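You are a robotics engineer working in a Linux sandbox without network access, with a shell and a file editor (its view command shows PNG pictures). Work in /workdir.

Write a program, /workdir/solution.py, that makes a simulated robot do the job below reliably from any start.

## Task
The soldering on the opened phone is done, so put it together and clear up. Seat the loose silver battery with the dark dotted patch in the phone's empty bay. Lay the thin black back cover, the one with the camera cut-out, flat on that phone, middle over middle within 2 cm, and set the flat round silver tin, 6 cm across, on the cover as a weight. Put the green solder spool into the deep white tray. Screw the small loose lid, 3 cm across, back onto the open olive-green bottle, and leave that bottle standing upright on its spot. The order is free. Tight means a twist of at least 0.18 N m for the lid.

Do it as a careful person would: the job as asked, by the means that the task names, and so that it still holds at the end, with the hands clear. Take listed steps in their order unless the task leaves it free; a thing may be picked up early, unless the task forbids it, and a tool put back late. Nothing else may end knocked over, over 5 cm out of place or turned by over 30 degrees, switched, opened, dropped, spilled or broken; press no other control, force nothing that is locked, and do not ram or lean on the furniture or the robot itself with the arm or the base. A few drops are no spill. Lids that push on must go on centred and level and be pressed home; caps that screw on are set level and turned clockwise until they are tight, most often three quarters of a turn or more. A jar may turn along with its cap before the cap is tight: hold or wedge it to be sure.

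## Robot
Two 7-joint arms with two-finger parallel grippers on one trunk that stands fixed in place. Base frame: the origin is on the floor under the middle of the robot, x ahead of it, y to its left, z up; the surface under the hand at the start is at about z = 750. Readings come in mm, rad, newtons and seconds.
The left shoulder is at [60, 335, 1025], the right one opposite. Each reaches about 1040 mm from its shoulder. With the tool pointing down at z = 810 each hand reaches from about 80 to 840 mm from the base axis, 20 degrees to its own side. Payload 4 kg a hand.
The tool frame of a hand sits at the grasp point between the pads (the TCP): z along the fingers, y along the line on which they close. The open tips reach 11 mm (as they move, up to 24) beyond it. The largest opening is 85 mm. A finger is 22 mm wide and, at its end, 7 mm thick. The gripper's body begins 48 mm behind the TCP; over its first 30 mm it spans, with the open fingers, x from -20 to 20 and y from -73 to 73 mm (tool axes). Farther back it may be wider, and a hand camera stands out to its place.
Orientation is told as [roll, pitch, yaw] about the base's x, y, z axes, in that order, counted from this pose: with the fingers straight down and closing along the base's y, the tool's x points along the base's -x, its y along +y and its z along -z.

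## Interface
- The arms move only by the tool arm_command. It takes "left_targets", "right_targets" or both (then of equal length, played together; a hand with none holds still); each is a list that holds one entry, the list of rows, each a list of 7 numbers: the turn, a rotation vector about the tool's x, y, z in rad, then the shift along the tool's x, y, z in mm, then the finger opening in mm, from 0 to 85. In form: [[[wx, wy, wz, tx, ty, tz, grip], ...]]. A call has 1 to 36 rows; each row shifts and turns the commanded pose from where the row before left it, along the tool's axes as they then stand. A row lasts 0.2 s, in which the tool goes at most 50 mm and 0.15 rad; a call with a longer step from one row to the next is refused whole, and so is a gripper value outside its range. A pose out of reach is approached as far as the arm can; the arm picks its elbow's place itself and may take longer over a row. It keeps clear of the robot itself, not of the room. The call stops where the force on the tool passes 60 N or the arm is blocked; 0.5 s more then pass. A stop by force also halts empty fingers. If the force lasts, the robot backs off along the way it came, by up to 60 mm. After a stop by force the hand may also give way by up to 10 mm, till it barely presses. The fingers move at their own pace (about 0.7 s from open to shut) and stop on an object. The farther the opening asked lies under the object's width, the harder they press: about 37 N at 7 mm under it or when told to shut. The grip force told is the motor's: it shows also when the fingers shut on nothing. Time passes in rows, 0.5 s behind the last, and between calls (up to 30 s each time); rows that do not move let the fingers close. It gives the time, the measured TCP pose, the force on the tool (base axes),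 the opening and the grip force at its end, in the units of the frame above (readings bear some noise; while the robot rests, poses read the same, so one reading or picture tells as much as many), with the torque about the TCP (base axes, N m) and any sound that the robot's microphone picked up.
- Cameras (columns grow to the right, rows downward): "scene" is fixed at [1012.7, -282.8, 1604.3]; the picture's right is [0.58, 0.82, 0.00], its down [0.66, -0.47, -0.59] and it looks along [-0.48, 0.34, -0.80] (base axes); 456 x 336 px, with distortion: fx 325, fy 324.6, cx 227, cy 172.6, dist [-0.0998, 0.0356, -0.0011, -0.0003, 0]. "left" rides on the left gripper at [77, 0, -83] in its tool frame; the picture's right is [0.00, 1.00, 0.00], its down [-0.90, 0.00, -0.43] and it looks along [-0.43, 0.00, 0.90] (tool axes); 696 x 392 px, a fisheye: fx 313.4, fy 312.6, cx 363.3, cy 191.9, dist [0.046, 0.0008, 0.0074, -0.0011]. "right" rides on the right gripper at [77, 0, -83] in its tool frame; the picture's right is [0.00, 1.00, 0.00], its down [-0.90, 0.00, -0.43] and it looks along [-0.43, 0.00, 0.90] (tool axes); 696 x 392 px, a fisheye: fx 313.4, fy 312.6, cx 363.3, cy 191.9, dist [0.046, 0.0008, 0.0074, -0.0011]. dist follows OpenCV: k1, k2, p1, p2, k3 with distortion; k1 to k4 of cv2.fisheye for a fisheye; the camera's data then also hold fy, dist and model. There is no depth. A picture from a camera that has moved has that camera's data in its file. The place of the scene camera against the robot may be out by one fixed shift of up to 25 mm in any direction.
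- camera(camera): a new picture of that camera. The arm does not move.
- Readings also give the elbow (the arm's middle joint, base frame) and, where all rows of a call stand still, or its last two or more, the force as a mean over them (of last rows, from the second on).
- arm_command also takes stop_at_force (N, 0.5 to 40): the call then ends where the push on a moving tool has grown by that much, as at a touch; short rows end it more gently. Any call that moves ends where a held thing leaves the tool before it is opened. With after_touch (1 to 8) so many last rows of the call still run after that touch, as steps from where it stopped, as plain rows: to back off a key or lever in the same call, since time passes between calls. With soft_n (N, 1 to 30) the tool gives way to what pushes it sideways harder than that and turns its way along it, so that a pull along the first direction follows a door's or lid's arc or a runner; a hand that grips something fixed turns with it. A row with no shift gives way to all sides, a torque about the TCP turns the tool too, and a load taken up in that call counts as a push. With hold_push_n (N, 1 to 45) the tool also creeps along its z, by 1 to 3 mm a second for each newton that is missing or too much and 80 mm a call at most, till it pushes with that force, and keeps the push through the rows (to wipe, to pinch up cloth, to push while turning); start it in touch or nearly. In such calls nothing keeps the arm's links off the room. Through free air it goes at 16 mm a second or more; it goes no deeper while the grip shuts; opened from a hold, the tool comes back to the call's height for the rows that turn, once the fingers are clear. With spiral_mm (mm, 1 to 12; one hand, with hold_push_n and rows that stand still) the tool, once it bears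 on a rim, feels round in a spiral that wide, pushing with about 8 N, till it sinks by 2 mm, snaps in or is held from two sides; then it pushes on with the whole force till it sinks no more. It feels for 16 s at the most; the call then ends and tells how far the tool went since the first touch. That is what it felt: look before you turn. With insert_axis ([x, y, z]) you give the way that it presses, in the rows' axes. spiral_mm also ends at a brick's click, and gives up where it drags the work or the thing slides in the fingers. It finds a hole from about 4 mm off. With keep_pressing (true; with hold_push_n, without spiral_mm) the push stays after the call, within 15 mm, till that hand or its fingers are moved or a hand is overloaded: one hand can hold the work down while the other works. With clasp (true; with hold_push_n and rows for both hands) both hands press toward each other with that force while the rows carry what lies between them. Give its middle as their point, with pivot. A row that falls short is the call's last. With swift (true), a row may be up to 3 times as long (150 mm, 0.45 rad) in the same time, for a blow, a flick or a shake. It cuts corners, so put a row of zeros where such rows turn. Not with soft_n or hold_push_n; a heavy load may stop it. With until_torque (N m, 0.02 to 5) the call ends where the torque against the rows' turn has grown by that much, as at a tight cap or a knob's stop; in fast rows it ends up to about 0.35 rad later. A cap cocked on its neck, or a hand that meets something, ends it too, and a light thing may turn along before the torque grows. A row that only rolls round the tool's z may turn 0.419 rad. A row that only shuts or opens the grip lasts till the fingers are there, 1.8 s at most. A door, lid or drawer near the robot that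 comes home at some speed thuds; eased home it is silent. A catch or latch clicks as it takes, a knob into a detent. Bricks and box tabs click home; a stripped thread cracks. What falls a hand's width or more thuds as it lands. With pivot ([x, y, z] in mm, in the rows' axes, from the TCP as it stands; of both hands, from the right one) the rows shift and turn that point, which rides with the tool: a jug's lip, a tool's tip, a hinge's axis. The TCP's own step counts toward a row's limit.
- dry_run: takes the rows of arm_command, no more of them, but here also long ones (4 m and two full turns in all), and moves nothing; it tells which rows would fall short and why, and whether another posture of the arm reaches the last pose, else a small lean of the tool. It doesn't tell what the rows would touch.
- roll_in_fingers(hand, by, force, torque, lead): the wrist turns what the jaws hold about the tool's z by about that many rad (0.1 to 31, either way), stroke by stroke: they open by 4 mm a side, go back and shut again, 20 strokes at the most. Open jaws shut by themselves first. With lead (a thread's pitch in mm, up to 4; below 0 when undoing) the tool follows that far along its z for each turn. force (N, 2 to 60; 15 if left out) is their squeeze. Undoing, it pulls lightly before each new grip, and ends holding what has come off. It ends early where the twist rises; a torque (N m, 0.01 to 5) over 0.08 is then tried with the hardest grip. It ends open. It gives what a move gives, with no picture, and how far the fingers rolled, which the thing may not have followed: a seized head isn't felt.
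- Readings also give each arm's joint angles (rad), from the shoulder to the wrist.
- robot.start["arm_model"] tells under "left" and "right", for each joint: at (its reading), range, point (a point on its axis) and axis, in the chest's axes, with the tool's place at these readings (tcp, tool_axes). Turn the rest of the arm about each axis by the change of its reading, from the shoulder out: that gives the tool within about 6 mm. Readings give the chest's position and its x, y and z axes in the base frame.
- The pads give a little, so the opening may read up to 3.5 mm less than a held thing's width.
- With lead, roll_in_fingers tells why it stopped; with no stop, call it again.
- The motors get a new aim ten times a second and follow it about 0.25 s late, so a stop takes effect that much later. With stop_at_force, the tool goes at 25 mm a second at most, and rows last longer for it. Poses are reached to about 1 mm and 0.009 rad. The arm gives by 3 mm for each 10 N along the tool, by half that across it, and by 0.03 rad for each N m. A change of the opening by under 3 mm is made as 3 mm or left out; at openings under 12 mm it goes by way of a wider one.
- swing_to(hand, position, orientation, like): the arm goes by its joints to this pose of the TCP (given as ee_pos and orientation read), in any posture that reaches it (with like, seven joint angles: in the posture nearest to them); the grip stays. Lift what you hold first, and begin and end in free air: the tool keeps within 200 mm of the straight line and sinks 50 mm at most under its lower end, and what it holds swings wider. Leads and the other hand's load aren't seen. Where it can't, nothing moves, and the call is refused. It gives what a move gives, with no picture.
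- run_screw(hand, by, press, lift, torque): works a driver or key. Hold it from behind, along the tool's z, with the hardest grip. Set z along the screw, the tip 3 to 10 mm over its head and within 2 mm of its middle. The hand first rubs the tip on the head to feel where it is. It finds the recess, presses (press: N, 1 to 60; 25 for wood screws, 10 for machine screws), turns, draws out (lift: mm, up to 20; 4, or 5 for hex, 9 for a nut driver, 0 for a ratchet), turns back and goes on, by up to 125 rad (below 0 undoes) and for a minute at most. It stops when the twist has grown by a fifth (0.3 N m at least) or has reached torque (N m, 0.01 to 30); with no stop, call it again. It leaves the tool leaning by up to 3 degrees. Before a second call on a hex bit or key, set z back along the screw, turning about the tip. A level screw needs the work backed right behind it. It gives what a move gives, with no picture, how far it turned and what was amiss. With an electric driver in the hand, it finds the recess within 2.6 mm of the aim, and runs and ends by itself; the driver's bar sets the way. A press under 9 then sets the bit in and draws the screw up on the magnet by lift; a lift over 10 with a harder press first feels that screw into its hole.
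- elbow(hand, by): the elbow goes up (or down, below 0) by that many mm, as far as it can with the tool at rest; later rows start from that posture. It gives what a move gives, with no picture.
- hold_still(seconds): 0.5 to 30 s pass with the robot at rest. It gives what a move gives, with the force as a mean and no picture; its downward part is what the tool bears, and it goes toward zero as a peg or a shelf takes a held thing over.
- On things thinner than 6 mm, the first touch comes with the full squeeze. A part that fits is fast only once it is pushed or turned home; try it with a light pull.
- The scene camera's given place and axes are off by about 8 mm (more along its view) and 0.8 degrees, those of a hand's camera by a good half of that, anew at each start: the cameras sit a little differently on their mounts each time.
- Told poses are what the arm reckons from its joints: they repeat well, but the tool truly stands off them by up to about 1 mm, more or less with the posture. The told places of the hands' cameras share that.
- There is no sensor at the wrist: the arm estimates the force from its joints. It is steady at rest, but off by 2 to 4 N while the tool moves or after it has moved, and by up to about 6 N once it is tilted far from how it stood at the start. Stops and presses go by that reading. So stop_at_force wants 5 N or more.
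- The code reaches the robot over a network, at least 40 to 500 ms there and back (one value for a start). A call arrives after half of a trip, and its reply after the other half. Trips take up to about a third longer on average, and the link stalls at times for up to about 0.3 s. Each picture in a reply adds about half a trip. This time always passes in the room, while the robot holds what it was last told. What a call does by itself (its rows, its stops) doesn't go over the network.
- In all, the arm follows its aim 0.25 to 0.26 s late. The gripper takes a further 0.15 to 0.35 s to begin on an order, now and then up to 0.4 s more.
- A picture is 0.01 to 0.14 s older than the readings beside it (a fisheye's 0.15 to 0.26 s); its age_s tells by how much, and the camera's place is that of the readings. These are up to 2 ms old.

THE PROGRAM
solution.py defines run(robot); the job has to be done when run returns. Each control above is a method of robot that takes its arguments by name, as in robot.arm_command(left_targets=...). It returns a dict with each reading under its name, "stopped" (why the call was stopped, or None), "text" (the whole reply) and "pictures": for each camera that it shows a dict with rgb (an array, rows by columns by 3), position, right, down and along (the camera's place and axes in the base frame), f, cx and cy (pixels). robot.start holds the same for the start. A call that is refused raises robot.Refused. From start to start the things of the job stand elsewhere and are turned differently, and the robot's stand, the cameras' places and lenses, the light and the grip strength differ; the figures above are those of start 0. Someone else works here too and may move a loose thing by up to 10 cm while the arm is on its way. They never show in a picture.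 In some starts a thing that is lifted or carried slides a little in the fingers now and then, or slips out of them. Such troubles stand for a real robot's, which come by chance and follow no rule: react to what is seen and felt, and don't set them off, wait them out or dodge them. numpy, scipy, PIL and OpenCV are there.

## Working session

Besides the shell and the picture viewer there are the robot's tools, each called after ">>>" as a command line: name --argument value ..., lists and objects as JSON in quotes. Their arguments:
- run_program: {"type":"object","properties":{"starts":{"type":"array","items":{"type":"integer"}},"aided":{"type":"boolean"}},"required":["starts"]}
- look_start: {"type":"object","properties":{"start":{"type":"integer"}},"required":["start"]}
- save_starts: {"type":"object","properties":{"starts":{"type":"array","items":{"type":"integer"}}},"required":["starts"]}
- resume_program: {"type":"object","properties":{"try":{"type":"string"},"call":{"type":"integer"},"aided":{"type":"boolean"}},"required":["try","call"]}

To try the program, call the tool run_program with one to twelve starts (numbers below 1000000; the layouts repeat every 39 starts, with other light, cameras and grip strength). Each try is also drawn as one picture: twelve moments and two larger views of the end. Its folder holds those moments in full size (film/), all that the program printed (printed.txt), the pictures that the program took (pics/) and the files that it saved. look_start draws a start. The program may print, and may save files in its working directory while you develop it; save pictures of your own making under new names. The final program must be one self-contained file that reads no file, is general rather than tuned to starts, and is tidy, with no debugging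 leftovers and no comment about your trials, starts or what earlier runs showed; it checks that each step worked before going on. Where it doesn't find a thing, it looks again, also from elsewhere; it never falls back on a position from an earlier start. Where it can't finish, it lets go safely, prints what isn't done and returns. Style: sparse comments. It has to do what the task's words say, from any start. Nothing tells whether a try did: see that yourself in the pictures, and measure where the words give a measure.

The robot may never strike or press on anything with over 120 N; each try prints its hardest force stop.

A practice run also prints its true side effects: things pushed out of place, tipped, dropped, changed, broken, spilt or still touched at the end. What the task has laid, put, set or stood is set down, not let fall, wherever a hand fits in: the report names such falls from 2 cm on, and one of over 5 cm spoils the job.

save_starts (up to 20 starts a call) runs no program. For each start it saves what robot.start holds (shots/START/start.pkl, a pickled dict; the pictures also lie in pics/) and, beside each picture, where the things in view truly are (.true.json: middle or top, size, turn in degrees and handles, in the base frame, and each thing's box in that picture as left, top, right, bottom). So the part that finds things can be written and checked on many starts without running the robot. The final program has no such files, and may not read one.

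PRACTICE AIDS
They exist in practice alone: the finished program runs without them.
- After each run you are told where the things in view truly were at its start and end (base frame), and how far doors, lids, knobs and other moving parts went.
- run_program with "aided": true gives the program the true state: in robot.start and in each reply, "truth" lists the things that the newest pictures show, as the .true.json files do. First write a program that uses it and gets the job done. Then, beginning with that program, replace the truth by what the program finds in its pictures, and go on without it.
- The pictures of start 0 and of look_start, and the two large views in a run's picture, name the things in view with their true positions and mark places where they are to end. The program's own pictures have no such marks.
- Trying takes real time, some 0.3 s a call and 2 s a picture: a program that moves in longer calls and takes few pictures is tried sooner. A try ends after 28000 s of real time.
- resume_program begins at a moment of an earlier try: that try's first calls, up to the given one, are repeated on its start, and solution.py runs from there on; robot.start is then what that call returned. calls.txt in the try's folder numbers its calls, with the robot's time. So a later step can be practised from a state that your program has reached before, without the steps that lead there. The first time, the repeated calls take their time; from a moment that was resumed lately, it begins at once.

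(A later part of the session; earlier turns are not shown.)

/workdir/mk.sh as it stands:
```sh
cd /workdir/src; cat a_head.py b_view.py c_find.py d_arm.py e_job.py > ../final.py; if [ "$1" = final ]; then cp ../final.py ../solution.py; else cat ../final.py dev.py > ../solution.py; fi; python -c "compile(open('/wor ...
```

>>> resume_program --try "072_start192" --call 63

```text
start 192: the program ran to its end; ended at 152 s after 5 calls; force stops 0; side effects: none; picture: runs/074_start192/film.png
truly, at the start (base frame, mm): phone battery middle [616.0, 221.0, 754.0], turned -71.0 degrees; phone battery bay top [424.0, -55.0, 755.0], turned -90.0 degrees; back cover middle [550.0, 53.0, 765.0], turned -85.0 degrees; opened phone middle [424.0, -37.0, 756.0], turned -90.0 degrees; alcohol pad tin middle [747.0, 10.0, 757.0], turned -119.0 degrees; solder spool middle [493.0, 230.0, 765.0], turned -110.0 degrees; white tray top [729.0, -183.0, 753.0], turned -90.0 degrees; flux bottle middle [932.0, 42.0, 791.0], turned 2.0 degrees; lamp head middle [471.0, -280.0, 1115.0], turned to -0.0 degrees (shut 0.0, open 50.0); gooseneck lamp middle [511.0, -331.0, 947.0], turned -90.0 degrees; lid middle [410.0, 100.0, 758.0], turned -90.0 degrees; secondary mouse button middle [455.0, 309.0, 771.0], turned to -0.0 degrees (shut 0.0, open 2.0); computer mouse middle [426.0, 326.0, 771.0], turned -91.0 degrees; mouse pad middle [506.0, 265.0, 751.0], turned -90.0 degrees; primary mouse button middle [456.0, 343.0, 771.0], turned to -0.0 degrees (shut 0.0, open 2.0); precision screwdriver middle [459.0, -183.0, 762.0], turned 15.0 degrees
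truly, at the end (base frame, mm): phone battery middle [616.0, 221.0, 754.0], turned -71.0 degrees; back cover middle [550.0, 53.0, 765.0], turned -85.0 degrees; opened phone middle [424.0, -37.0, 756.0], turned -90.0 degrees; alcohol pad tin middle [747.0, 10.0, 757.0], turned -119.0 degrees; solder spool middle [724.0, -184.0, 767.0], turned -107.0 degrees; white tray top [729.0, -183.0, 753.0], turned -90.0 degrees; flux bottle middle [932.0, 42.0, 791.0], turned 2.0 degrees; opening pick middle [501.0, -104.0, 753.0], turned -123.0 degrees; silicone repair mat middle [507.0, -77.0, 753.0], turned -90.0 degrees; sim card holder middle [498.0, 65.0, 755.0], turned -85.0 degrees; phone case middle [512.0, 56.0, 758.0], turned -85.0 degrees; lid middle [410.0, 100.0, 758.0], turned -90.0 degrees; tweezers middle [470.0, -178.0, 755.0], turned -130.0 degrees; tweezers leg middle [478.0, -175.0, 755.0], turned to -0.0 degrees (shut 0.0, open 4.0); crumpled tissue middle [554.0, -122.0, 763.0]; precision screwdriver middle [459.0, -183.0, 762.0], turned 15.0 degrees
truly, parts that move: lamp head turns from 0 (shut) to 50 (open) degrees: -0 at the start, -0 to -0 on the way, -0 at the end; secondary mouse button turns from 0 (shut) to 2 (open) degrees: -0 at the start, -0 to -0 on the way, -0 at the end; primary mouse button turns from 0 (shut) to 2 (open) degrees: -0 at the start, -0 to -0 on the way, -0 at the end; tweezers leg turns from 0 (shut) to 4 (open) degrees: -0 at the start, -0 to -0 on the way, -0 at the end
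[-89.   0.]
arm_command 137.0 [693.2, -167.9, 894.8] [0.4, 1.1, -0.9, 0.8, -2.1, -1.0, 2.5] [408.1, 173.1, 1202.0] None
arm_command 140.9 [694.0, 198.2, 935.7] [-0.4, 0.9, -1.1, 1.5, -2.2, -0.8, 2.8] [345.9, 474.9, 1298.1] None
swing_to 149.2 [420.4, -35.7, 935.0] [0.9, 0.6, 0.2, 1.4, -0.1, 1.1, 0.9] [206.1, 151.9, 1377.0] None
arm_command 151.2 [419.5, -35.9, 829.3] [0.9, 0.7, 0.2, 1.6, -0.2, 0.9, 0.9] [235.9, 116.0, 1341.9] None
```

>>> resume_program --try "049_start144" --call 191

```text
start 144: the program ran to its end; ended at 397 s after 6 calls; force stops 0; side effects: none; picture: runs/075_start144/film.png
truly, at the start (base frame, mm): phone battery middle [633.0, 170.0, 754.0], turned -14.0 degrees; phone battery bay top [474.0, -105.0, 755.0], turned -90.0 degrees; back cover middle [600.0, 3.0, 765.0], turned -85.0 degrees; opened phone middle [474.0, -87.0, 756.0], turned -90.0 degrees; alcohol pad tin middle [934.0, 200.0, 757.0], turned 109.0 degrees; solder spool middle [522.0, 155.0, 765.0], turned 85.0 degrees; white tray top [834.0, -180.0, 753.0], turned 177.0 degrees; flux bottle middle [831.0, -38.0, 791.0], turned 8.0 degrees; lamp head middle [521.0, -330.0, 1115.0], turned to -0.0 degrees (shut 0.0, open 50.0); secondary mouse button middle [505.0, 259.0, 771.0], turned to -0.0 degrees (shut 0.0, open 2.0); primary mouse button middle [506.0, 293.0, 771.0], turned to -0.0 degrees (shut 0.0, open 2.0); computer mouse middle [476.0, 276.0, 771.0], turned -91.0 degrees; mouse pad middle [556.0, 215.0, 751.0], turned -90.0 degrees; job sheet middle [564.0, 290.0, 752.0], its own corners [[505.0, 355.0, 750.0], [485.0, 252.0, 752.0], [622.0, 224.0, 752.0], [643.0, 327.0, 752.0]], 100% lying open; lid middle [460.0, 50.0, 758.0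], turned -90.0 degrees; sim card holder middle [548.0, 15.0, 755.0], turned -85.0 degrees
truly, at the end (base frame, mm): phone battery middle [474.0, -106.0, 757.0], turned -90.0 degrees; phone battery bay top [474.0, -106.0, 755.0], turned -90.0 degrees; back cover middle [472.0, -84.0, 762.0], turned -91.0 degrees; opened phone middle [474.0, -87.0, 756.0], turned -90.0 degrees; alcohol pad tin middle [473.0, -86.0, 770.0], turned 72.0 degrees; solder spool middle [830.0, -181.0, 767.0], turned 109.0 degrees; white tray top [834.0, -180.0, 753.0], turned 177.0 degrees; flux bottle middle [830.0, -39.0, 791.0], turned 19.0 degrees; lid middle [830.0, -39.0, 831.0], turned -175.0 degrees; cap of the black glue tube middle [686.0, -159.0, 770.0], turned 26.0 degrees; rosin pot middle [679.0, -82.0, 758.0], turned -90.0 degrees; holder jaw middle [665.0, -17.0, 767.0], slid to -0.0 (shut 0.0, open 35.0); desolder wick reel middle [693.0, 0.0, 766.0], turned -80.0 degrees; black glue tube middle [687.0, -219.0, 765.0], turned 26.0 degrees; white glue tube middle [653.0, -218.0, 763.0], turned -150.0 degrees; crumpled tissue middle [604.0, -172.0, 763.0]
truly, parts that move: lamp head turns from 0 (shut) to 50 (open) degrees: -0 at the start, -0 to -0 on the way, -0 at the end; secondary mouse button turns from 0 (shut) to 2 (open) degrees: -0 at the start, -0 to -0 on the way, -0 at the end; primary mouse button turns from 0 (shut) to 2 (open) degrees: -0 at the start, -0 to -0 on the way, -0 at the end; holder jaw slides from 0 (shut) to 35 (open) mm: -0 at the start, -0 to -0 on the way, -0 at the end; heating plate switch slides from 0 (shut) to 8 (open) mm: -0 at the start, -0 to -0 on the way, -0 at the end; heat dial turns from 0 (shut) to 180 (open) degrees: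 0 at the start, 0 to 0 on the way, 0 at the end; tweezers leg turns from 0 (shut) to 4 (open) degrees: -0 at the start, -0 to -0 on the way, -0 at the end
[ 2.9560413  29.79380535]
arm_command 381.3 [780.3, -15.1, 893.9] [-0.0, 1.1, -0.9, 1.4, -1.3, -0.6, 1.8] [432.0, 341.0, 1222.0] None
arm_command 383.1 [724.7, -100.8, 914.7] [0.5, 1.2, -1.0, 0.7, -1.8, -1.3, 2.0] [408.1, 160.1, 1189.8] None
arm_command 386.1 [723.4, 198.8, 934.1] [-0.3, 0.9, -1.1, 1.4, -1.8, -1.0, 2.0] [376.9, 425.0, 1284.9] None
swing_to 395.9 [724.2, -100.3, 954.1] [0.8, 1.0, 0.5, 0.6, -0.1, 1.1, -0.7] [306.1, 59.7, 1234.1] None
arm_command 397.1 [724.3, -101.1, 915.4] [0.9, 1.1, 0.5, 0.7, -0.1, 1.0, -0.7] [303.1, 51.9, 1226.8] None
```

>>> resume_program --try "049_start146" --call 130

```text
start 146: the program ran to its end; ended at 299 s after 6 calls; force stops 0; side effects: none; picture: runs/076_start146/film.png
truly, at the start (base frame, mm): phone battery middle [550.0, 180.0, 754.0], turned -90.0 degrees; phone battery bay top [374.0, -105.0, 755.0], turned -90.0 degrees; back cover middle [500.0, 3.0, 765.0], turned -85.0 degrees; opened phone middle [374.0, -87.0, 756.0], turned -90.0 degrees; alcohol pad tin middle [710.0, -72.0, 757.0], turned -99.0 degrees; solder spool middle [463.0, 143.0, 765.0], turned 2.0 degrees; white tray top [696.0, -236.0, 753.0], turned 85.0 degrees; flux bottle middle [800.0, -27.0, 791.0], turned -53.0 degrees; lamp head middle [421.0, -330.0, 1115.0], turned to -0.0 degrees (shut 0.0, open 50.0); mouse pad middle [456.0, 215.0, 751.0], turned -90.0 degrees; secondary mouse button middle [405.0, 259.0, 771.0], turned to -0.0 degrees (shut 0.0, open 2.0); mouse wheel middle [404.0, 276.0, 777.0], turned to -0.0 degrees (shut 0.0, open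 360.0); primary mouse button middle [406.0, 293.0, 771.0], turned to -0.0 degrees (shut 0.0, open 2.0); job sheet middle [464.0, 290.0, 752.0], its own corners [[405.0, 355.0, 750.0], [385.0, 252.0, 752.0], [522.0, 224.0, 752.0], [543.0, 327.0, 752.0]], 100% lying open; connector bracket middle [387.0, 142.0, 753.0], turned 25.0 degrees; connector bracket middle [383.0, 154.0, 753.0], turned -140.0 degrees
truly, at the end (base frame, mm): phone battery middle [372.0, -106.0, 757.0], turned -90.0 degrees; phone battery bay top [373.0, -106.0, 755.0], turned -89.0 degrees; back cover middle [373.0, -87.0, 762.0], turned -90.0 degrees; opened phone middle [373.0, -87.0, 756.0], turned -89.0 degrees; alcohol pad tin middle [371.0, -86.0, 770.0], turned -101.0 degrees; solder spool middle [696.0, -236.0, 767.0], turned 47.0 degrees; white tray top [696.0, -236.0, 753.0], turned 85.0 degrees; flux bottle middle [798.0, -29.0, 791.0], turned -48.0 degrees; desolder wick reel middle [592.0, 0.0, 766.0], turned -80.0 degrees; rosin pot middle [579.0, -82.0, 758.0], turned -90.0 degrees; holder jaw middle [565.0, -17.0, 767.0], slid to -0.0 (shut 0.0, open 35.0); sim card middle [568.0, -54.0, 753.0], turned -98.0 degrees; cap of the black glue tube middle [586.0, -159.0, 770.0], turned 26.0 degrees; board holder middle [565.0, 24.0, 764.0], turned -90.0 degrees; white tray middle [696.0, -236.0, 766.0], turned 85.0 degrees; black glue tube middle [587.0, -219.0, 765.0], turned 26.0 degrees
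truly, parts that move: lamp head turns from 0 (shut) to 50 (open) degrees: -0 at the start, -0 to -0 on the way, -0 at the end; secondary mouse button turns from 0 (shut) to 2 (open) degrees: -0 at the start, -0 to -0 on the way, -0 at the end; mouse wheel turns from 0 (shut) to 360 (open) degrees: -0 at the start, -0 to -0 on the way, -0 at the end; primary mouse button turns from 0 (shut) to 2 (open) degrees: -0 at the start, -0 to -0 on the way, -0 at the end; heating plate switch slides from 0 (shut) to 8 (open) mm: -0 at the start, -0 to -0 on the way, -0 at the end; holder jaw slides from 0 (shut) to 35 (open) mm: -0 at the start, -0 to -0 on the way, -0 at the end; heat dial turns from 0 (shut) to 180 (open) degrees: 0 at the start, 0 to 0 on the way, 0 at the end; tweezers leg turns from 0 (shut) to 4 (open) degrees: -0 at the start, -0 to -0 on the way, -0 at the end
[ 2.9560413  20.05352283]
arm_command 279.8 [750.0, -1.2, 894.8] [0.2, 0.8, -0.4, 1.5, -1.1, -0.2, 1.3] [368.0, 264.2, 1304.1] None
arm_command 282.7 [674.1, -61.4, 925.1] [0.5, 1.0, -0.5, 0.8, -2.4, -1.2, 2.2] [369.9, 170.9, 1260.9] None
arm_command 285.1 [672.4, 199.1, 935.1] [-0.1, 0.7, -0.6, 1.4, -2.5, -0.9, 2.4] [327.0, 356.0, 1349.0] None
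swing_to 295.9 [674.1, -61.2, 965.8] [0.8, 0.9, 0.4, 0.8, -0.2, 1.2, -0.6] [295.9, 91.1, 1278.1] None
arm_command 297.6 [675.1, -61.6, 925.5] [0.8, 0.9, 0.4, 0.8, -0.2, 1.1, -0.6] [299.0, 82.9, 1267.0] None
```

```bash
cd /workdir && sh mk.sh final && cmp final.py solution.py && cp final.py final_077.py && rm -rf src_077 && cp -r src src_077 && diff final_072.py solution.py; tail -5 solution.py
```

```text
1465 ../final.py
917a918,919
>                 # A swing strays from its line, so it begins in front of the arm's own shoulder.
>                 x, y, z = *arm.pos[:2], max(arm.pos[2], HIGH + 40)
919c921
<                     arm.go(at(arm.pos, max(arm.pos[2], HIGH + 40)))
---
>                     arm.go(at((x, y), z), at((x, max(y, 200)), z))
    undone += job.chain((job.close_bottle, "lid tight on the bottle"))
    undone += job.chain((job.return_bottle, "bottle back on its spot"))
    with contextlib.suppress(Trouble, robot.Refused):
        job.left.go(at(job.left.pos, HIGH + 30))
    print("Not done: " + "; ".join(undone) if undone else "All done.")
```

>>> run_program --starts '[193,194,195,196,197,198,199,201,202,203]'

```text
start 193: the program ran to its end; ended at 420 s after 229 calls; force stops 0; side effects: none; picture: runs/077_start193/film.png
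truly, at the start (base frame, mm): phone battery middle [571.0, 260.0, 754.0], turned 16.0 degrees; phone battery bay top [424.0, -5.0, 755.0], turned -90.0 degrees; back cover middle [550.0, 104.0, 765.0], turned -85.0 degrees; opened phone middle [424.0, 14.0, 756.0], turned -90.0 degrees; alcohol pad tin middle [782.0, 40.0, 757.0], turned 87.0 degrees; solder spool middle [475.0, 239.0, 765.0], turned 74.0 degrees; white tray top [729.0, -133.0, 753.0], turned -90.0 degrees; flux bottle middle [913.0, 22.0, 791.0], turned -127.0 degrees; lamp head middle [471.0, -230.0, 1115.0], turned to -0.0 degrees (shut 0.0, open 50.0); gooseneck lamp middle [511.0, -280.0, 947.0], turned -90.0 degrees; secondary mouse button middle [455.0, 359.0, 771.0], turned to -0.0 degrees (shut 0.0, open 2.0); mouse pad middle [505.0, 315.0, 751.0], turned -90.0 degrees; mouse wheel middle [453.0, 376.0, 777.0], turned to -0.0 degrees (shut 0.0, open 360.0); lid middle [410.0, 150.0, 758.0], turned -90.0 degrees; primary mouse button middle [456.0, 393.0, 771.0], turned to -0.0 degrees (shut 0.0, open 2.0); sim card holder middle [498.0, 115.0, 755.0], turned -84.0 degrees
truly, at the end (base frame, mm): back cover middle [425.0, 12.0, 762.0], turned -90.0 degrees; opened phone middle [425.0, 12.0, 756.0], turned -90.0 degrees; solder spool middle [725.0, -133.0, 767.0], turned 122.0 degrees; white tray top [729.0, -133.0, 753.0], turned -90.0 degrees; flux bottle middle [915.0, 23.0, 791.0], turned -133.0 degrees; lid middle [915.0, 23.0, 831.0], turned 168.0 degrees; lid middle [1000.0, 150.0, 860.0], turned -90.0 degrees; small plastic cup middle [1000.0, 50.0, 770.0], turned -90.0 degrees; alcohol bottle middle [1000.0, 150.0, 806.0], turned -90.0 degrees; big plastic cup middle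 [1000.0, -50.0, 785.0], turned -90.0 degrees; eject pin middle [900.0, -131.0, 753.0], turned -90.0 degrees; cleaning sponge middle [800.0, 250.0, 761.0]; white tray middle [729.0, -133.0, 766.0], turned -90.0 degrees; desolder wick reel middle [643.0, 101.0, 766.0], turned -80.0 degrees; rosin pot middle [629.0, 18.0, 758.0], turned -90.0 degrees; lamp head middle [471.0, -230.0, 1115.0], turned to -0.0 degrees (shut 0.0, open 50.0)
truly, parts that move: lamp head turns from 0 (shut) to 50 (open) degrees: -0 at the start, -0 to -0 on the way, -0 at the end; secondary mouse button turns from 0 (shut) to 2 (open) degrees: -0 at the start, -0 to -0 on the way, -0 at the end; mouse wheel turns from 0 (shut) to 360 (open) degrees: -0 at the start, -0 to -0 on the way, -0 at the end; primary mouse button turns from 0 (shut) to 2 (open) degrees: -0 at the start, -0 to -0 on the way, -0 at the end; tweezers leg turns from 0 (shut) to 4 (open) degrees: -0 at the start, -0 to -0 on the way, -0 at the end; holder jaw slides from 0 (shut) to 35 (open) mm: -0 at the start, -0 to -0 on the way, -0 at the end; heat dial turns from 0 (shut) to 180 (open) degrees: 0 at the start, 0 to 0 on the way, 0 at the end; heating plate switch slides from 0 (shut) to 8 (open) mm: -0 at the start, -0 to -0 on the way, -0 at the end
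All done.

start 194: the program ran to its end; ended at 412 s after 235 calls; force stops 0; side effects: none; picture: runs/077_start194/film.png
truly, at the start (base frame, mm): phone battery middle [549.0, 214.0, 754.0], turned 109.0 degrees; phone battery bay top [424.0, -55.0, 755.0], turned -90.0 degrees; back cover middle [550.0, 53.0, 765.0], turned -85.0 degrees; opened phone middle [424.0, -37.0, 756.0], turned -90.0 degrees; alcohol pad tin middle [737.0, 338.0, 757.0], turned 95.0 degrees; solder spool middle [419.0, 236.0, 765.0], turned -2.0 degrees; white tray top [789.0, -58.0, 753.0], turned -176.0 degrees; flux bottle middle [729.0, 163.0, 791.0], turned -85.0 degrees; lamp head middle [471.0, -280.0, 1115.0], turned to -0.0 degrees (shut 0.0, open 50.0); mouse wheel middle [454.0, 326.0, 777.0], turned to -0.0 degrees (shut 0.0, open 360.0); secondary mouse button middle [455.0, 309.0, 771.0], turned to -0.0 degrees (shut 0.0, open 2.0); primary mouse button middle [456.0, 343.0, 771.0], turned to -0.0 degrees (shut 0.0, open 2.0); computer mouse middle [426.0, 326.0, 771.0], turned -91.0 degrees; mouse pad middle [506.0, 265.0, 751.0], turned -90.0 degrees; job sheet middle [514.0, 340.0, 752.0], its own corners [[455.0, 405.0, 750.0], [435.0, 302.0, 752.0], [572.0, 274.0, 752.0], [593.0, 377.0, 752.0]], 100% lying open; gooseneck lamp middle [511.0, -331.0, 947.0], turned -90.0 degrees
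truly, at the end (base frame, mm): phone battery bay top [424.0, -56.0, 755.0], turned -90.0 degrees; back cover middle [424.0, -37.0, 762.0], turned -90.0 degrees; opened phone middle [424.0, -37.0, 756.0], turned -90.0 degrees; alcohol pad tin middle [423.0, -38.0, 770.0], turned 49.0 degrees; solder spool middle [789.0, -59.0, 767.0], turned -109.0 degrees; white tray top [789.0, -58.0, 753.0], turned -176.0 degrees; flux bottle middle [730.0, 161.0, 791.0], turned -91.0 degrees; lid middle [730.0, 161.0, 831.0], turned 147.0 degrees; board holder middle [615.0, 74.0, 764.0], turned -90.0 degrees; desolder wick reel middle [643.0, 50.0, 766.0], turned -80.0 degrees; cleaning sponge middle [800.0, 200.0, 761.0]; holder jaw middle [615.0, 33.0, 767.0], slid to -0.0 (shut 0.0, open 35.0); sim card middle [618.0, -4.0, 753.0], turned -98.0 degrees; mouse pad middle [506.0, 265.0, 751.0], turned -90.0 degrees; phone case middle [512.0, 56.0, 758.0], turned -85.0 degrees; rosin pot middle [629.0, -32.0, 758.0], turned -90.0 degrees
truly, parts that move: lamp head turns from 0 (shut) to 50 (open) degrees: -0 at the start, -0 to -0 on the way, -0 at the end; mouse wheel turns from 0 (shut) to 360 (open) degrees: -0 at the start, -0 to -0 on the way, -0 at the end; secondary mouse button turns from 0 (shut) to 2 (open) degrees: -0 at the start, -0 to -0 on the way, -0 at the end; primary mouse button turns from 0 (shut) to 2 (open) degrees: -0 at the start, -0 to -0 on the way, -0 at the end; holder jaw slides from 0 (shut) to 35 (open) mm: -0 at the start, -0 to -0 on the way, -0 at the end; heating plate switch slides from 0 (shut) to 8 (open) mm: -0 at the start, -0 to -0 on the way, -0 at the end; heat dial turns from 0 (shut) to 180 (open) degrees: 0 at the start, 0 to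 0 on the way, 0 at the end; tweezers leg turns from 0 (shut) to 4 (open) degrees: -0 at the start, -0 to -0 on the way, -0 at the end
close_bottle: the left arm did not get there (stopped in row 7 (left hand): the held thing left the tool; the commanded pose is now the measured one)
All done.

start 195: the program ran to its end; ended at 524 s after 259 calls; force stops 0; side effects: none; picture: runs/077_start195/film.png
truly, at the start (base frame, mm): phone battery middle [564.0, 221.0, 754.0], turned -90.0 degrees; phone battery bay top [374.0, -55.0, 755.0], turned -90.0 degrees; back cover middle [500.0, 53.0, 765.0], turned -85.0 degrees; opened phone middle [374.0, -37.0, 756.0], turned -90.0 degrees; alcohol pad tin middle [870.0, 209.0, 757.0], turned -20.0 degrees; solder spool middle [480.0, 192.0, 765.0], turned -114.0 degrees; white tray top [679.0, -183.0, 753.0], turned -90.0 degrees; flux bottle middle [701.0, -1.0, 791.0], turned -90.0 degrees; lamp head middle [421.0, -280.0, 1115.0], turned to -0.0 degrees (shut 0.0, open 50.0); gooseneck lamp middle [461.0, -331.0, 947.0], turned -90.0 degrees; mouse pad middle [456.0, 265.0, 751.0], turned -90.0 degrees; secondary mouse button middle [405.0, 309.0, 771.0], turned to -0.0 degrees (shut 0.0, open 2.0); mouse wheel middle [404.0, 326.0, 777.0], turned to -0.0 degrees (shut 0.0, open 360.0); fan rotor middle [493.0, -258.0, 782.0], turned to 0.0 degrees (shut 0.0, open 360.0); precision screwdriver middle [409.0, -183.0, 762.0], turned 15.0 degrees; primary mouse button middle [406.0, 343.0, 771.0], turned to -0.0 degrees (shut 0.0, open 2.0)
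truly, at the end (base frame, mm): back cover middle [373.0, -36.0, 762.0], turned -90.0 degrees; opened phone middle [373.0, -36.0, 756.0], turned -90.0 degrees; alcohol pad tin middle [373.0, -37.0, 770.0], turned -53.0 degrees; solder spool middle [674.0, -183.0, 767.0], turned -86.0 degrees; white tray top [679.0, -183.0, 753.0], turned -90.0 degrees; flux bottle middle [702.0, -2.0, 791.0], turned -50.0 degrees; lid middle [702.0, -2.0, 831.0], turned 151.0 degrees; desolder wick reel middle [593.0, 50.0, 766.0], turned -80.0 degrees; rosin pot middle [579.0, -32.0, 758.0], turned -90.0 degrees; board holder middle [565.0, 74.0, 764.0], turned -90.0 degrees; sim card middle [568.0, -4.0, 753.0], turned -98.0 degrees; cap of the black glue tube middle [586.0, -109.0, 770.0], turned 26.0 degrees; phone case middle [462.0, 56.0, 758.0], turned -85.0 degrees; cleaning sponge middle [750.0, 200.0, 761.0]; black glue tube middle [587.0, -169.0, 765.0], turned 26.0 degrees; crumpled tissue middle [504.0, -122.0, 763.0]
truly, parts that move: lamp head turns from 0 (shut) to 50 (open) degrees: -0 at the start, -0 to -0 on the way, -0 at the end; secondary mouse button turns from 0 (shut) to 2 (open) degrees: -0 at the start, -0 to -0 on the way, -0 at the end; mouse wheel turns from 0 (shut) to 360 (open) degrees: -0 at the start, -0 to -0 on the way, -0 at the end; fan rotor turns from 0 (shut) to 360 (open) degrees: 0 at the start, 0 to 0 on the way, 0 at the end; primary mouse button turns from 0 (shut) to 2 (open) degrees: -0 at the start, -0 to -0 on the way, -0 at the end; holder jaw slides from 0 (shut) to 35 (open) mm: -0 at the start, -0 to -0 on the way, -0 at the end; heating plate switch slides from 0 (shut) to 8 (open) mm: -0 at the start, -0 to -0 on the way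, -0 at the end; heat dial turns from 0 (shut) to 180 (open) degrees: 0 at the start, 0 to 0 on the way, 0 at the end
weigh_cover: the fingers did not get round the tin
All done.

start 196: the program ran to its end; ended at 394 s after 229 calls; force stops 0; side effects: none; picture: runs/077_start196/film.png
truly, at the start (base frame, mm): phone battery middle [539.0, 216.0, 754.0], turned -82.0 degrees; phone battery bay top [374.0, -55.0, 755.0], turned -90.0 degrees; back cover middle [500.0, 53.0, 765.0], turned -85.0 degrees; opened phone middle [374.0, -37.0, 756.0], turned -90.0 degrees; alcohol pad tin middle [649.0, 206.0, 757.0], turned 101.0 degrees; solder spool middle [431.0, 209.0, 765.0], turned 4.0 degrees; white tray top [679.0, -183.0, 753.0], turned -90.0 degrees; flux bottle middle [843.0, 47.0, 791.0], turned -82.0 degrees; lamp head middle [421.0, -280.0, 1115.0], turned to -0.0 degrees (shut 0.0, open 50.0); gooseneck lamp middle [461.0, -331.0, 947.0], turned -90.0 degrees; mouse wheel middle [404.0, 326.0, 777.0], turned to -0.0 degrees (shut 0.0, open 360.0); primary mouse button middle [406.0, 343.0, 771.0], turned to -0.0 degrees (shut 0.0, open 2.0); job sheet middle [464.0, 340.0, 752.0], its own corners [[405.0, 405.0, 750.0], [385.0, 302.0, 752.0], [522.0, 274.0, 752.0], [543.0, 377.0, 752.0]], 100% lying open; secondary mouse button middle [405.0, 309.0, 771.0], turned to -0.0 degrees (shut 0.0, open 2.0); heating plate switch middle [595.0, 470.0, 773.0], slid to -0.0 (shut 0.0, open 8.0); fan rotor middle [493.0, -258.0, 782.0], turned to 0.0 degrees (shut 0.0, open 360.0)
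truly, at the end (base frame, mm): phone battery bay top [373.0, -55.0, 755.0], turned -89.0 degrees; back cover middle [372.0, -37.0, 762.0], turned -90.0 degrees; opened phone middle [372.0, -37.0, 756.0], turned -89.0 degrees; alcohol pad tin middle [372.0, -37.0, 770.0], turned 64.0 degrees; solder spool middle [680.0, -183.0, 767.0], turned 43.0 degrees; white tray top [679.0, -183.0, 753.0], turned -90.0 degrees; flux bottle middle [844.0, 47.0, 791.0], turned -83.0 degrees; lid middle [844.0, 47.0, 831.0], turned 126.0 degrees; lid middle [950.0, 100.0, 860.0], turned -90.0 degrees; alcohol bottle middle [950.0, 100.0, 806.0], turned -90.0 degrees; cleaning sponge middle [750.0, 200.0, 761.0]; small plastic cup middle [950.0, 0.0, 770.0], turned -90.0 degrees; desolder wick reel middle [593.0, 50.0, 766.0], turned -80.0 degrees; needle cap middle [961.0, 247.0, 798.0], turned -90.0 degrees; big plastic cup middle [950.0, -100.0, 785.0], turned -90.0 degrees; needle bottle middle [950.0, 230.0, 774.0], turned -90.0 degrees
truly, parts that move: lamp head turns from 0 (shut) to 50 (open) degrees: -0 at the start, -0 to -0 on the way, -0 at the end; mouse wheel turns from 0 (shut) to 360 (open) degrees: -0 at the start, -0 to -0 on the way, -0 at the end; primary mouse button turns from 0 (shut) to 2 (open) degrees: -0 at the start, -0 to -0 on the way, -0 at the end; secondary mouse button turns from 0 (shut) to 2 (open) degrees: -0 at the start, -0 to -0 on the way, -0 at the end; heating plate switch slides from 0 (shut) to 8 (open) mm: -0 at the start, -0 to -0 on the way, -0 at the end; fan rotor turns from 0 (shut) to 360 (open) degrees: 0 at the start, 0 to 0 on the way, 0 at the end; heat dial turns from 0 (shut) to 180 (open) degrees: 0 at the start, 0 to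 0 on the way, 0 at the end; holder jaw slides from 0 (shut) to 35 (open) mm: -0 at the start, -0 to -0 on the way, -0 at the end
All done.

start 197: the program ran to its end; ended at 369 s after 200 calls; force stops 0; side effects: none; picture: runs/077_start197/film.png
truly, at the start (base frame, mm): phone battery middle [547.0, 253.0, 754.0], turned 176.0 degrees; phone battery bay top [374.0, -5.0, 755.0], turned -90.0 degrees; back cover middle [500.0, 103.0, 765.0], turned -85.0 degrees; opened phone middle [374.0, 13.0, 756.0], turned -90.0 degrees; alcohol pad tin middle [687.0, 53.0, 757.0], turned 158.0 degrees; solder spool middle [447.0, 255.0, 765.0], turned 75.0 degrees; white tray top [778.0, -167.0, 753.0], turned -88.0 degrees; flux bottle middle [690.0, 227.0, 791.0], turned -172.0 degrees; gooseneck lamp middle [461.0, -281.0, 947.0], turned -90.0 degrees; white glue tube middle [553.0, -118.0, 763.0], turned -150.0 degrees; fan rotor middle [493.0, -208.0, 782.0], turned to 0.0 degrees (shut 0.0, open 360.0); black glue tube middle [587.0, -119.0, 765.0], turned 26.0 degrees; cap of the white glue tube middle [552.0, -178.0, 767.0], turned -150.0 degrees; crumpled tissue middle [504.0, -72.0, 763.0]; cap of the black glue tube middle [586.0, -59.0, 770.0], turned 26.0 degrees; small cooling fan middle [501.0, -207.0, 770.0], turned -91.0 degrees
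truly, at the end (base frame, mm): phone battery bay top [376.0, -5.0, 755.0], turned -90.0 degrees; back cover middle [376.0, 13.0, 762.0], turned -90.0 degrees; opened phone middle [376.0, 13.0, 756.0], turned -90.0 degrees; alcohol pad tin middle [377.0, 13.0, 770.0], turned 137.0 degrees; solder spool middle [778.0, -166.0, 767.0], turned 132.0 degrees; white tray top [778.0, -167.0, 753.0], turned -88.0 degrees; flux bottle middle [688.0, 225.0, 791.0], turned 178.0 degrees; lid middle [688.0, 225.0, 831.0], turned 110.0 degrees; cleaning sponge middle [750.0, 250.0, 761.0]; toothbrush middle [755.0, 390.0, 758.0], turned -86.0 degrees; mouse pad middle [456.0, 315.0, 751.0], turned -90.0 degrees; job sheet middle [464.0, 390.0, 752.0], its own corners [[406.0, 455.0, 750.0], [385.0, 352.0, 752.0], [522.0, 324.0, 752.0], [543.0, 427.0, 752.0]], 100% lying open; board holder middle [565.0, 124.0, 764.0], turned -90.0 degrees; desolder wick reel middle [593.0, 100.0, 766.0], turned -80.0 degrees; heating plate switch middle [595.0, 520.0, 773.0], slid to -0.0 (shut 0.0, open 8.0); secondary mouse button middle [405.0, 359.0, 771.0], turned to -0.0 degrees (shut 0.0, open 2.0)
truly, parts that move: fan rotor turns from 0 (shut) to 360 (open) degrees: 0 at the start, 0 to 0 on the way, 0 at the end; secondary mouse button turns from 0 (shut) to 2 (open) degrees: -0 at the start, -0 to -0 on the way, -0 at the end; mouse wheel turns from 0 (shut) to 360 (open) degrees: -0 at the start, -0 to -0 on the way, -0 at the end; primary mouse button turns from 0 (shut) to 2 (open) degrees: -0 at the start, -0 to -0 on the way, -0 at the end; holder jaw slides from 0 (shut) to 35 (open) mm: -0 at the start, -0 to -0 on the way, -0 at the end; tweezers leg turns from 0 (shut) to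 4 (open) degrees: -0 at the start, -0 to -0 on the way, -0 at the end; heat dial turns from 0 (shut) to 180 (open) degrees: 0 at the start, 0 to 0 on the way, 0 at the end; heating plate switch slides from 0 (shut) to 8 (open) mm: -0 at the start, -0 to -0 on the way, -0 at the end
weigh_cover: the left arm did not get there (stopped in row 1 (left hand): the held thing left the tool; the commanded pose is now the measured one)
All done.

start 198: the program ran to its end; ended at 386 s after 227 calls; force stops 0; side effects: none; picture: runs/077_start198/film.png
truly, at the start (base frame, mm): phone battery middle [600.0, 230.0, 754.0], turned -90.0 degrees; phone battery bay top [424.0, -55.0, 755.0], turned -90.0 degrees; back cover middle [550.0, 53.0, 765.0], turned -85.0 degrees; opened phone middle [424.0, -37.0, 756.0], turned -90.0 degrees; alcohol pad tin middle [807.0, 124.0, 757.0], turned -71.0 degrees; solder spool middle [489.0, 213.0, 765.0], turned -89.0 degrees; white tray top [771.0, -150.0, 753.0], turned -105.0 degrees; flux bottle middle [876.0, 247.0, 791.0], turned -40.0 degrees; lamp head middle [471.0, -280.0, 1115.0], turned to -0.0 degrees (shut 0.0, open 50.0); opening pick middle [501.0, -104.0, 753.0], turned -123.0 degrees; tweezers middle [470.0, -178.0, 755.0], turned -130.0 degrees; silicone repair mat middle [507.0, -77.0, 753.0], turned -90.0 degrees; precision screwdriver middle [459.0, -183.0, 762.0], turned 15.0 degrees; tweezers leg middle [478.0, -175.0, 755.0], turned to -0.0 degrees (shut 0.0, open 4.0); crumpled tissue middle [554.0, -122.0, 763.0]; gooseneck lamp middle [511.0, -331.0, 947.0], turned -90.0 degrees
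truly, at the end (base frame, mm): phone battery bay top [424.0, -55.0, 755.0], turned -90.0 degrees; back cover middle [424.0, -37.0, 762.0], turned -90.0 degrees; opened phone middle [424.0, -37.0, 756.0], turned -90.0 degrees; alcohol pad tin middle [424.0, -35.0, 770.0], turned -60.0 degrees; solder spool middle [773.0, -148.0, 767.0], turned -77.0 degrees; white tray top [771.0, -150.0, 753.0], turned -105.0 degrees; flux bottle middle [877.0, 247.0, 791.0], turned -40.0 degrees; lid middle [877.0, 247.0, 831.0], turned 125.0 degrees; cleaning sponge middle [800.0, 200.0, 761.0]; toothbrush middle [805.0, 340.0, 758.0], turned -86.0 degrees; needle cap middle [1011.0, 247.0, 798.0], turned -90.0 degrees; needle bottle middle [1000.0, 230.0, 774.0], turned -90.0 degrees; lid middle [1000.0, 100.0, 860.0], turned -90.0 degrees; alcohol bottle middle [1000.0, 100.0, 806.0], turned -90.0 degrees; lamp head middle [471.0, -280.0, 1115.0], turned to -0.0 degrees (shut 0.0, open 50.0); desolder wick reel middle [643.0, 50.0, 766.0], turned -80.0 degrees
truly, parts that move: lamp head turns from 0 (shut) to 50 (open) degrees: -0 at the start, -0 to -0 on the way, -0 at the end; tweezers leg turns from 0 (shut) to 4 (open) degrees: -0 at the start, -0 to -0 on the way, -0 at the end; mouse wheel turns from 0 (shut) to 360 (open) degrees: -0 at the start, -0 to -0 on the way, -0 at the end; primary mouse button turns from 0 (shut) to 2 (open) degrees: -0 at the start, -0 to -0 on the way, -0 at the end; secondary mouse button turns from 0 (shut) to 2 (open) degrees: -0 at the start, -0 to -0 on the way, -0 at the end; holder jaw slides from 0 (shut) to 35 (open) mm: -0 at the start, -0 to -0 on the way, -0 at the end; heating plate switch slides from 0 (shut) to 8 (open)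 mm: -0 at the start, -0 to -0 on the way, -0 at the end; heat dial turns from 0 (shut) to 180 (open) degrees: 0 at the start, 0 to 0 on the way, 0 at the end
All done.

start 199: the program ran to its end; ended at 439 s after 238 calls; force stops 0; side effects: none; picture: runs/077_start199/film.png
truly, at the start (base frame, mm): phone battery middle [600.0, 280.0, 754.0], turned -90.0 degrees; phone battery bay top [424.0, -5.0, 755.0], turned -90.0 degrees; back cover middle [550.0, 103.0, 765.0], turned -85.0 degrees; opened phone middle [424.0, 13.0, 756.0], turned -90.0 degrees; alcohol pad tin middle [930.0, 275.0, 757.0], turned 63.0 degrees; solder spool middle [390.0, 275.0, 765.0], turned 128.0 degrees; white tray top [796.0, -39.0, 753.0], turned 90.0 degrees; flux bottle middle [796.0, 153.0, 791.0], turned 148.0 degrees; lamp head middle [471.0, -230.0, 1115.0], turned to -0.0 degrees (shut 0.0, open 50.0); gooseneck lamp middle [511.0, -281.0, 947.0], turned -90.0 degrees; precision screwdriver middle [459.0, -133.0, 762.0], turned 15.0 degrees; tweezers middle [470.0, -128.0, 755.0], turned -130.0 degrees; tweezers leg middle [478.0, -125.0, 755.0], turned to -0.0 degrees (shut 0.0, open 4.0); opening pick middle [501.0, -54.0, 753.0], turned -123.0 degrees; crumpled tissue middle [554.0, -72.0, 763.0]; silicone repair mat middle [507.0, -27.0, 753.0], turned -90.0 degrees
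truly, at the end (base frame, mm): phone battery bay top [423.0, -5.0, 755.0], turned -89.0 degrees; back cover middle [422.0, 13.0, 762.0], turned -89.0 degrees; opened phone middle [422.0, 13.0, 756.0], turned -89.0 degrees; alcohol pad tin middle [422.0, 14.0, 770.0], turned 45.0 degrees; solder spool middle [795.0, -39.0, 767.0], turned 41.0 degrees; white tray top [796.0, -39.0, 753.0], turned 90.0 degrees; flux bottle middle [797.0, 151.0, 791.0], turned 170.0 degrees; lid middle [797.0, 151.0, 831.0], turned -179.0 degrees; cleaning sponge middle [800.0, 250.0, 761.0]; desolder wick reel middle [643.0, 100.0, 766.0], turned -80.0 degrees; board holder middle [615.0, 124.0, 764.0], turned -90.0 degrees; holder jaw middle [615.0, 83.0, 767.0], slid to -0.0 (shut 0.0, open 35.0); rosin pot middle [629.0, 18.0, 758.0], turned -90.0 degrees; lid middle [1000.0, 150.0, 860.0], turned -90.0 degrees; white tray middle [796.0, -39.0, 766.0], turned 90.0 degrees; alcohol bottle middle [1000.0, 150.0, 806.0], turned -90.0 degrees
truly, parts that move: lamp head turns from 0 (shut) to 50 (open) degrees: -0 at the start, -0 to -0 on the way, -0 at the end; tweezers leg turns from 0 (shut) to 4 (open) degrees: -0 at the start, -0 to -0 on the way, -0 at the end; secondary mouse button turns from 0 (shut) to 2 (open) degrees: -0 at the start, -0 to -0 on the way, -0 at the end; mouse wheel turns from 0 (shut) to 360 (open) degrees: -0 at the start, -0 to -0 on the way, -0 at the end; primary mouse button turns from 0 (shut) to 2 (open) degrees: -0 at the start, -0 to -0 on the way, -0 at the end; focus knob turns from -150 (shut) to 150 (open) degrees: -0.7 at the start, -0.7 to -0.7 on the way, -0.7 at the end; holder jaw slides from 0 (shut) to 35 (open) mm: -0 at the start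, -0 to -0 on the way, -0 at the end; heating plate switch slides from 0 (shut) to 8 (open) mm: -0 at the start, -0 to -0 on the way, -0 at the end
All done.

start 201: the program ran to its end; ended at 470 s after 233 calls; force stops 0; side effects: none; picture: runs/077_start201/film.png
truly, at the start (base frame, mm): phone battery middle [599.0, 254.0, 754.0], turned -175.0 degrees; phone battery bay top [392.0, 48.0, 756.0], turned 85.0 degrees; back cover middle [550.0, 103.0, 765.0], turned -85.0 degrees; opened phone middle [390.0, 30.0, 757.0], turned 85.0 degrees; alcohol pad tin middle [893.0, 342.0, 757.0], turned 2.0 degrees; solder spool middle [489.0, 284.0, 765.0], turned -93.0 degrees; white tray top [785.0, -75.0, 753.0], turned 67.0 degrees; flux bottle middle [875.0, 223.0, 791.0], turned 73.0 degrees; lamp head middle [471.0, -230.0, 1115.0], turned to -0.0 degrees (shut 0.0, open 50.0); opening pick middle [501.0, -54.0, 753.0], turned -123.0 degrees; precision screwdriver middle [459.0, -133.0, 762.0], turned 15.0 degrees; tweezers middle [470.0, -128.0, 755.0], turned -130.0 degrees; tweezers leg middle [478.0, -125.0, 755.0], turned to -0.0 degrees (shut 0.0, open 4.0); secondary mouse button middle [455.0, 359.0, 771.0], turned to -0.0 degrees (shut 0.0, open 2.0); silicone repair mat middle [507.0, -27.0, 753.0], turned -90.0 degrees; primary mouse button middle [456.0, 393.0, 771.0], turned to -0.0 degrees (shut 0.0, open 2.0)
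truly, at the end (base frame, mm): back cover middle [390.0, 29.0, 763.0], turned 85.0 degrees; opened phone middle [390.0, 29.0, 757.0], turned 85.0 degrees; solder spool middle [785.0, -77.0, 767.0], turned -76.0 degrees; white tray top [785.0, -75.0, 753.0], turned 67.0 degrees; flux bottle middle [878.0, 220.0, 791.0], turned 58.0 degrees; lid middle [878.0, 220.0, 831.0], turned 175.0 degrees; cleaning sponge middle [800.0, 250.0, 761.0]; lid middle [1000.0, 150.0, 860.0], turned -90.0 degrees; needle cap middle [1011.0, 297.0, 798.0], turned -90.0 degrees; alcohol bottle middle [1000.0, 150.0, 806.0], turned -90.0 degrees; needle bottle middle [1000.0, 280.0, 774.0], turned -90.0 degrees; toothbrush middle [805.0, 390.0, 758.0], turned -86.0 degrees; desolder wick reel middle [643.0, 100.0, 766.0], turned -80.0 degrees; board holder middle [615.0, 124.0, 764.0], turned -90.0 degrees; lamp head middle [471.0, -230.0, 1115.0], turned to -0.0 degrees (shut 0.0, open 50.0); small plastic cup middle [1000.0, 50.0, 770.0], turned -90.0 degrees
truly, parts that move: lamp head turns from 0 (shut) to 50 (open) degrees: -0 at the start, -0 to -0 on the way, -0 at the end; tweezers leg turns from 0 (shut) to 4 (open) degrees: -0 at the start, -0 to -0 on the way, -0 at the end; secondary mouse button turns from 0 (shut) to 2 (open) degrees: -0 at the start, -0 to -0 on the way, -0 at the end; primary mouse button turns from 0 (shut) to 2 (open) degrees: -0 at the start, -0 to -0 on the way, -0 at the end; focus knob turns from -150 (shut) to 150 (open) degrees: -0.7 at the start, -0.7 to -0.7 on the way, -0.7 at the end; mouse wheel turns from 0 (shut) to 360 (open) degrees: -0 at the start, -0 to -0 on the way, -0 at the end; holder jaw slides from 0 (shut) to 35 (open) mm: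 -0 at the start, -0 to -0 on the way, -0 at the end; heat dial turns from 0 (shut) to 180 (open) degrees: 0 at the start, 0 to 0 on the way, 0 at the end
All done.

start 202: the program ran to its end; ended at 446 s after 232 calls; force stops 0; side effects: none; picture: runs/077_start202/film.png
truly, at the start (base frame, mm): phone battery middle [559.0, 267.0, 754.0], turned 144.0 degrees; phone battery bay top [424.0, -5.0, 755.0], turned -90.0 degrees; back cover middle [550.0, 103.0, 765.0], turned -85.0 degrees; opened phone middle [424.0, 13.0, 756.0], turned -90.0 degrees; alcohol pad tin middle [820.0, 100.0, 757.0], turned 86.0 degrees; solder spool middle [384.0, 277.0, 765.0], turned -14.0 degrees; white tray top [729.0, -133.0, 753.0], turned -90.0 degrees; flux bottle middle [890.0, 176.0, 791.0], turned -171.0 degrees; lamp head middle [471.0, -230.0, 1115.0], turned to -0.0 degrees (shut 0.0, open 50.0); mouse wheel middle [454.0, 376.0, 777.0], turned to -0.0 degrees (shut 0.0, open 360.0); primary mouse button middle [456.0, 393.0, 771.0], turned to -0.0 degrees (shut 0.0, open 2.0); secondary mouse button middle [455.0, 359.0, 771.0], turned to -0.0 degrees (shut 0.0, open 2.0); job sheet middle [514.0, 390.0, 752.0], its own corners [[455.0, 455.0, 750.0], [435.0, 352.0, 752.0], [572.0, 324.0, 752.0], [593.0, 427.0, 752.0]], 100% lying open; gooseneck lamp middle [511.0, -281.0, 947.0], turned -90.0 degrees; computer mouse middle [426.0, 376.0, 771.0], turned -91.0 degrees; mouse pad middle [506.0, 315.0, 751.0], turned -90.0 degrees
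truly, at the end (base frame, mm): phone battery bay top [424.0, -6.0, 755.0], turned -90.0 degrees; back cover middle [423.0, 13.0, 762.0], turned -90.0 degrees; opened phone middle [423.0, 13.0, 756.0], turned -90.0 degrees; alcohol pad tin middle [422.0, 13.0, 770.0], turned 60.0 degrees; solder spool middle [726.0, -134.0, 767.0], turned -99.0 degrees; white tray top [729.0, -133.0, 753.0], turned -90.0 degrees; flux bottle middle [891.0, 174.0, 791.0], turned -174.0 degrees; lid middle [891.0, 174.0, 831.0], turned -178.0 degrees; lid middle [1000.0, 150.0, 860.0], turned -90.0 degrees; cleaning sponge middle [800.0, 250.0, 761.0]; alcohol bottle middle [1000.0, 150.0, 806.0], turned -90.0 degrees; needle cap middle [1011.0, 297.0, 798.0], turned -90.0 degrees; needle bottle middle [1000.0, 280.0, 774.0], turned -90.0 degrees; small plastic cup middle [1000.0, 50.0, 770.0], turned -90.0 degrees; desolder wick reel middle [643.0, 100.0, 766.0], turned -80.0 degrees; toothbrush middle [805.0, 390.0, 758.0], turned -86.0 degrees
truly, parts that move: lamp head turns from 0 (shut) to 50 (open) degrees: -0 at the start, -0 to -0 on the way, -0 at the end; mouse wheel turns from 0 (shut) to 360 (open) degrees: -0 at the start, -0 to -0 on the way, -0 at the end; primary mouse button turns from 0 (shut) to 2 (open) degrees: -0 at the start, -0 to -0 on the way, -0 at the end; secondary mouse button turns from 0 (shut) to 2 (open) degrees: -0 at the start, -0 to -0 on the way, -0 at the end; heating plate switch slides from 0 (shut) to 8 (open) mm: -0 at the start, -0 to -0 on the way, -0 at the end; tweezers leg turns from 0 (shut) to 4 (open) degrees: -0 at the start, -0 to -0 on the way, -0 at the end; holder jaw slides from 0 (shut) to 35 (open) mm: -0 at the start,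 -0 to -0 on the way, -0 at the end; heat dial turns from 0 (shut) to 180 (open) degrees: 0 at the start, 0 to 0 on the way, 0 at the end
All done.

start 203: the program ran to its end; ended at 682 s after 334 calls; force stops 0; side effects: none; picture: runs/077_start203/film.png
truly, at the start (base frame, mm): phone battery middle [600.0, 230.0, 754.0], turned -90.0 degrees; phone battery bay top [424.0, -55.0, 755.0], turned -90.0 degrees; back cover middle [550.0, 53.0, 765.0], turned -85.0 degrees; opened phone middle [424.0, -37.0, 756.0], turned -90.0 degrees; alcohol pad tin middle [808.0, 74.0, 757.0], turned -130.0 degrees; solder spool middle [506.0, 193.0, 765.0], turned -106.0 degrees; white tray top [807.0, -208.0, 753.0], turned -80.0 degrees; flux bottle middle [746.0, 178.0, 791.0], turned 97.0 degrees; lamp head middle [471.0, -280.0, 1115.0], turned to -0.0 degrees (shut 0.0, open 50.0); secondary mouse button middle [455.0, 309.0, 771.0], turned to -0.0 degrees (shut 0.0, open 2.0); primary mouse button middle [456.0, 343.0, 771.0], turned to -0.0 degrees (shut 0.0, open 2.0); computer mouse middle [426.0, 326.0, 771.0], turned -91.0 degrees; mouse pad middle [506.0, 265.0, 751.0], turned -90.0 degrees; job sheet middle [514.0, 340.0, 752.0], its own corners [[455.0, 405.0, 750.0], [435.0, 302.0, 752.0], [572.0, 274.0, 752.0], [593.0, 377.0, 752.0]], 100% lying open; gooseneck lamp middle [511.0, -331.0, 947.0], turned -90.0 degrees; precision screwdriver middle [459.0, -183.0, 762.0], turned 15.0 degrees
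truly, at the end (base frame, mm): phone battery bay top [424.0, -55.0, 755.0], turned -90.0 degrees; back cover middle [424.0, -37.0, 762.0], turned -89.0 degrees; opened phone middle [424.0, -37.0, 756.0], turned -90.0 degrees; alcohol pad tin middle [422.0, -37.0, 770.0], turned 169.0 degrees; solder spool middle [805.0, -208.0, 767.0], turned -55.0 degrees; white tray top [807.0, -208.0, 753.0], turned -80.0 degrees; flux bottle middle [748.0, 176.0, 791.0], turned 51.0 degrees; lid middle [748.0, 176.0, 831.0], turned 120.0 degrees; cleaning sponge middle [800.0, 200.0, 761.0]; desolder wick reel middle [614.0, 57.0, 774.0], turned -56.0 degrees; board holder middle [615.0, 74.0, 764.0], turned -90.0 degrees; holder jaw middle [615.0, 33.0, 767.0], slid to -0.0 (shut 0.0, open 35.0); toothbrush middle [805.0, 340.0, 758.0], turned -86.0 degrees; mouse pad middle [506.0, 265.0, 751.0], turned -90.0 degrees; sim card middle [618.0, -4.0, 753.0], turned -98.0 degrees; phone case middle [512.0, 56.0, 758.0], turned -85.0 degrees
truly, parts that move: lamp head turns from 0 (shut) to 50 (open) degrees: -0 at the start, -0 to -0 on the way, -0 at the end; secondary mouse button turns from 0 (shut) to 2 (open) degrees: -0 at the start, -0 to -0 on the way, -0 at the end; primary mouse button turns from 0 (shut) to 2 (open) degrees: -0 at the start, -0 to -0 on the way, -0 at the end; mouse wheel turns from 0 (shut) to 360 (open) degrees: -0 at the start, -0 to -0 on the way, -0 at the end; holder jaw slides from 0 (shut) to 35 (open) mm: -0 at the start, -0 to -0 on the way, -0 at the end; heating plate switch slides from 0 (shut) to 8 (open) mm: -0 at the start, -0 to -0 on the way, -0 at the end; heat dial turns from 0 (shut) to 180 (open) degrees: 0 at the start, 0 to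 0 on the way, 0 at the end; tweezers leg turns from 0 (shut) to 4 (open) degrees: -0 at the start, -0 to -0 on the way, -0 at the end
seat_battery: the left arm did not get there (stopped in row 6 (left hand): the held thing left the tool; the commanded pose is now the measured one)
weigh_cover: the left arm did not get there (stopped in row 8 (left hand): the held thing left the tool; the commanded pose is now the measured one)
close_bottle: the left arm did not get there (stopped in row 3 (left hand): the held thing left the tool; the commanded pose is now the measured one)
close_bottle: the left arm did not get there (stopped in row 3 (left hand): the held thing left the tool; the commanded pose is now the measured one)
All done.
```

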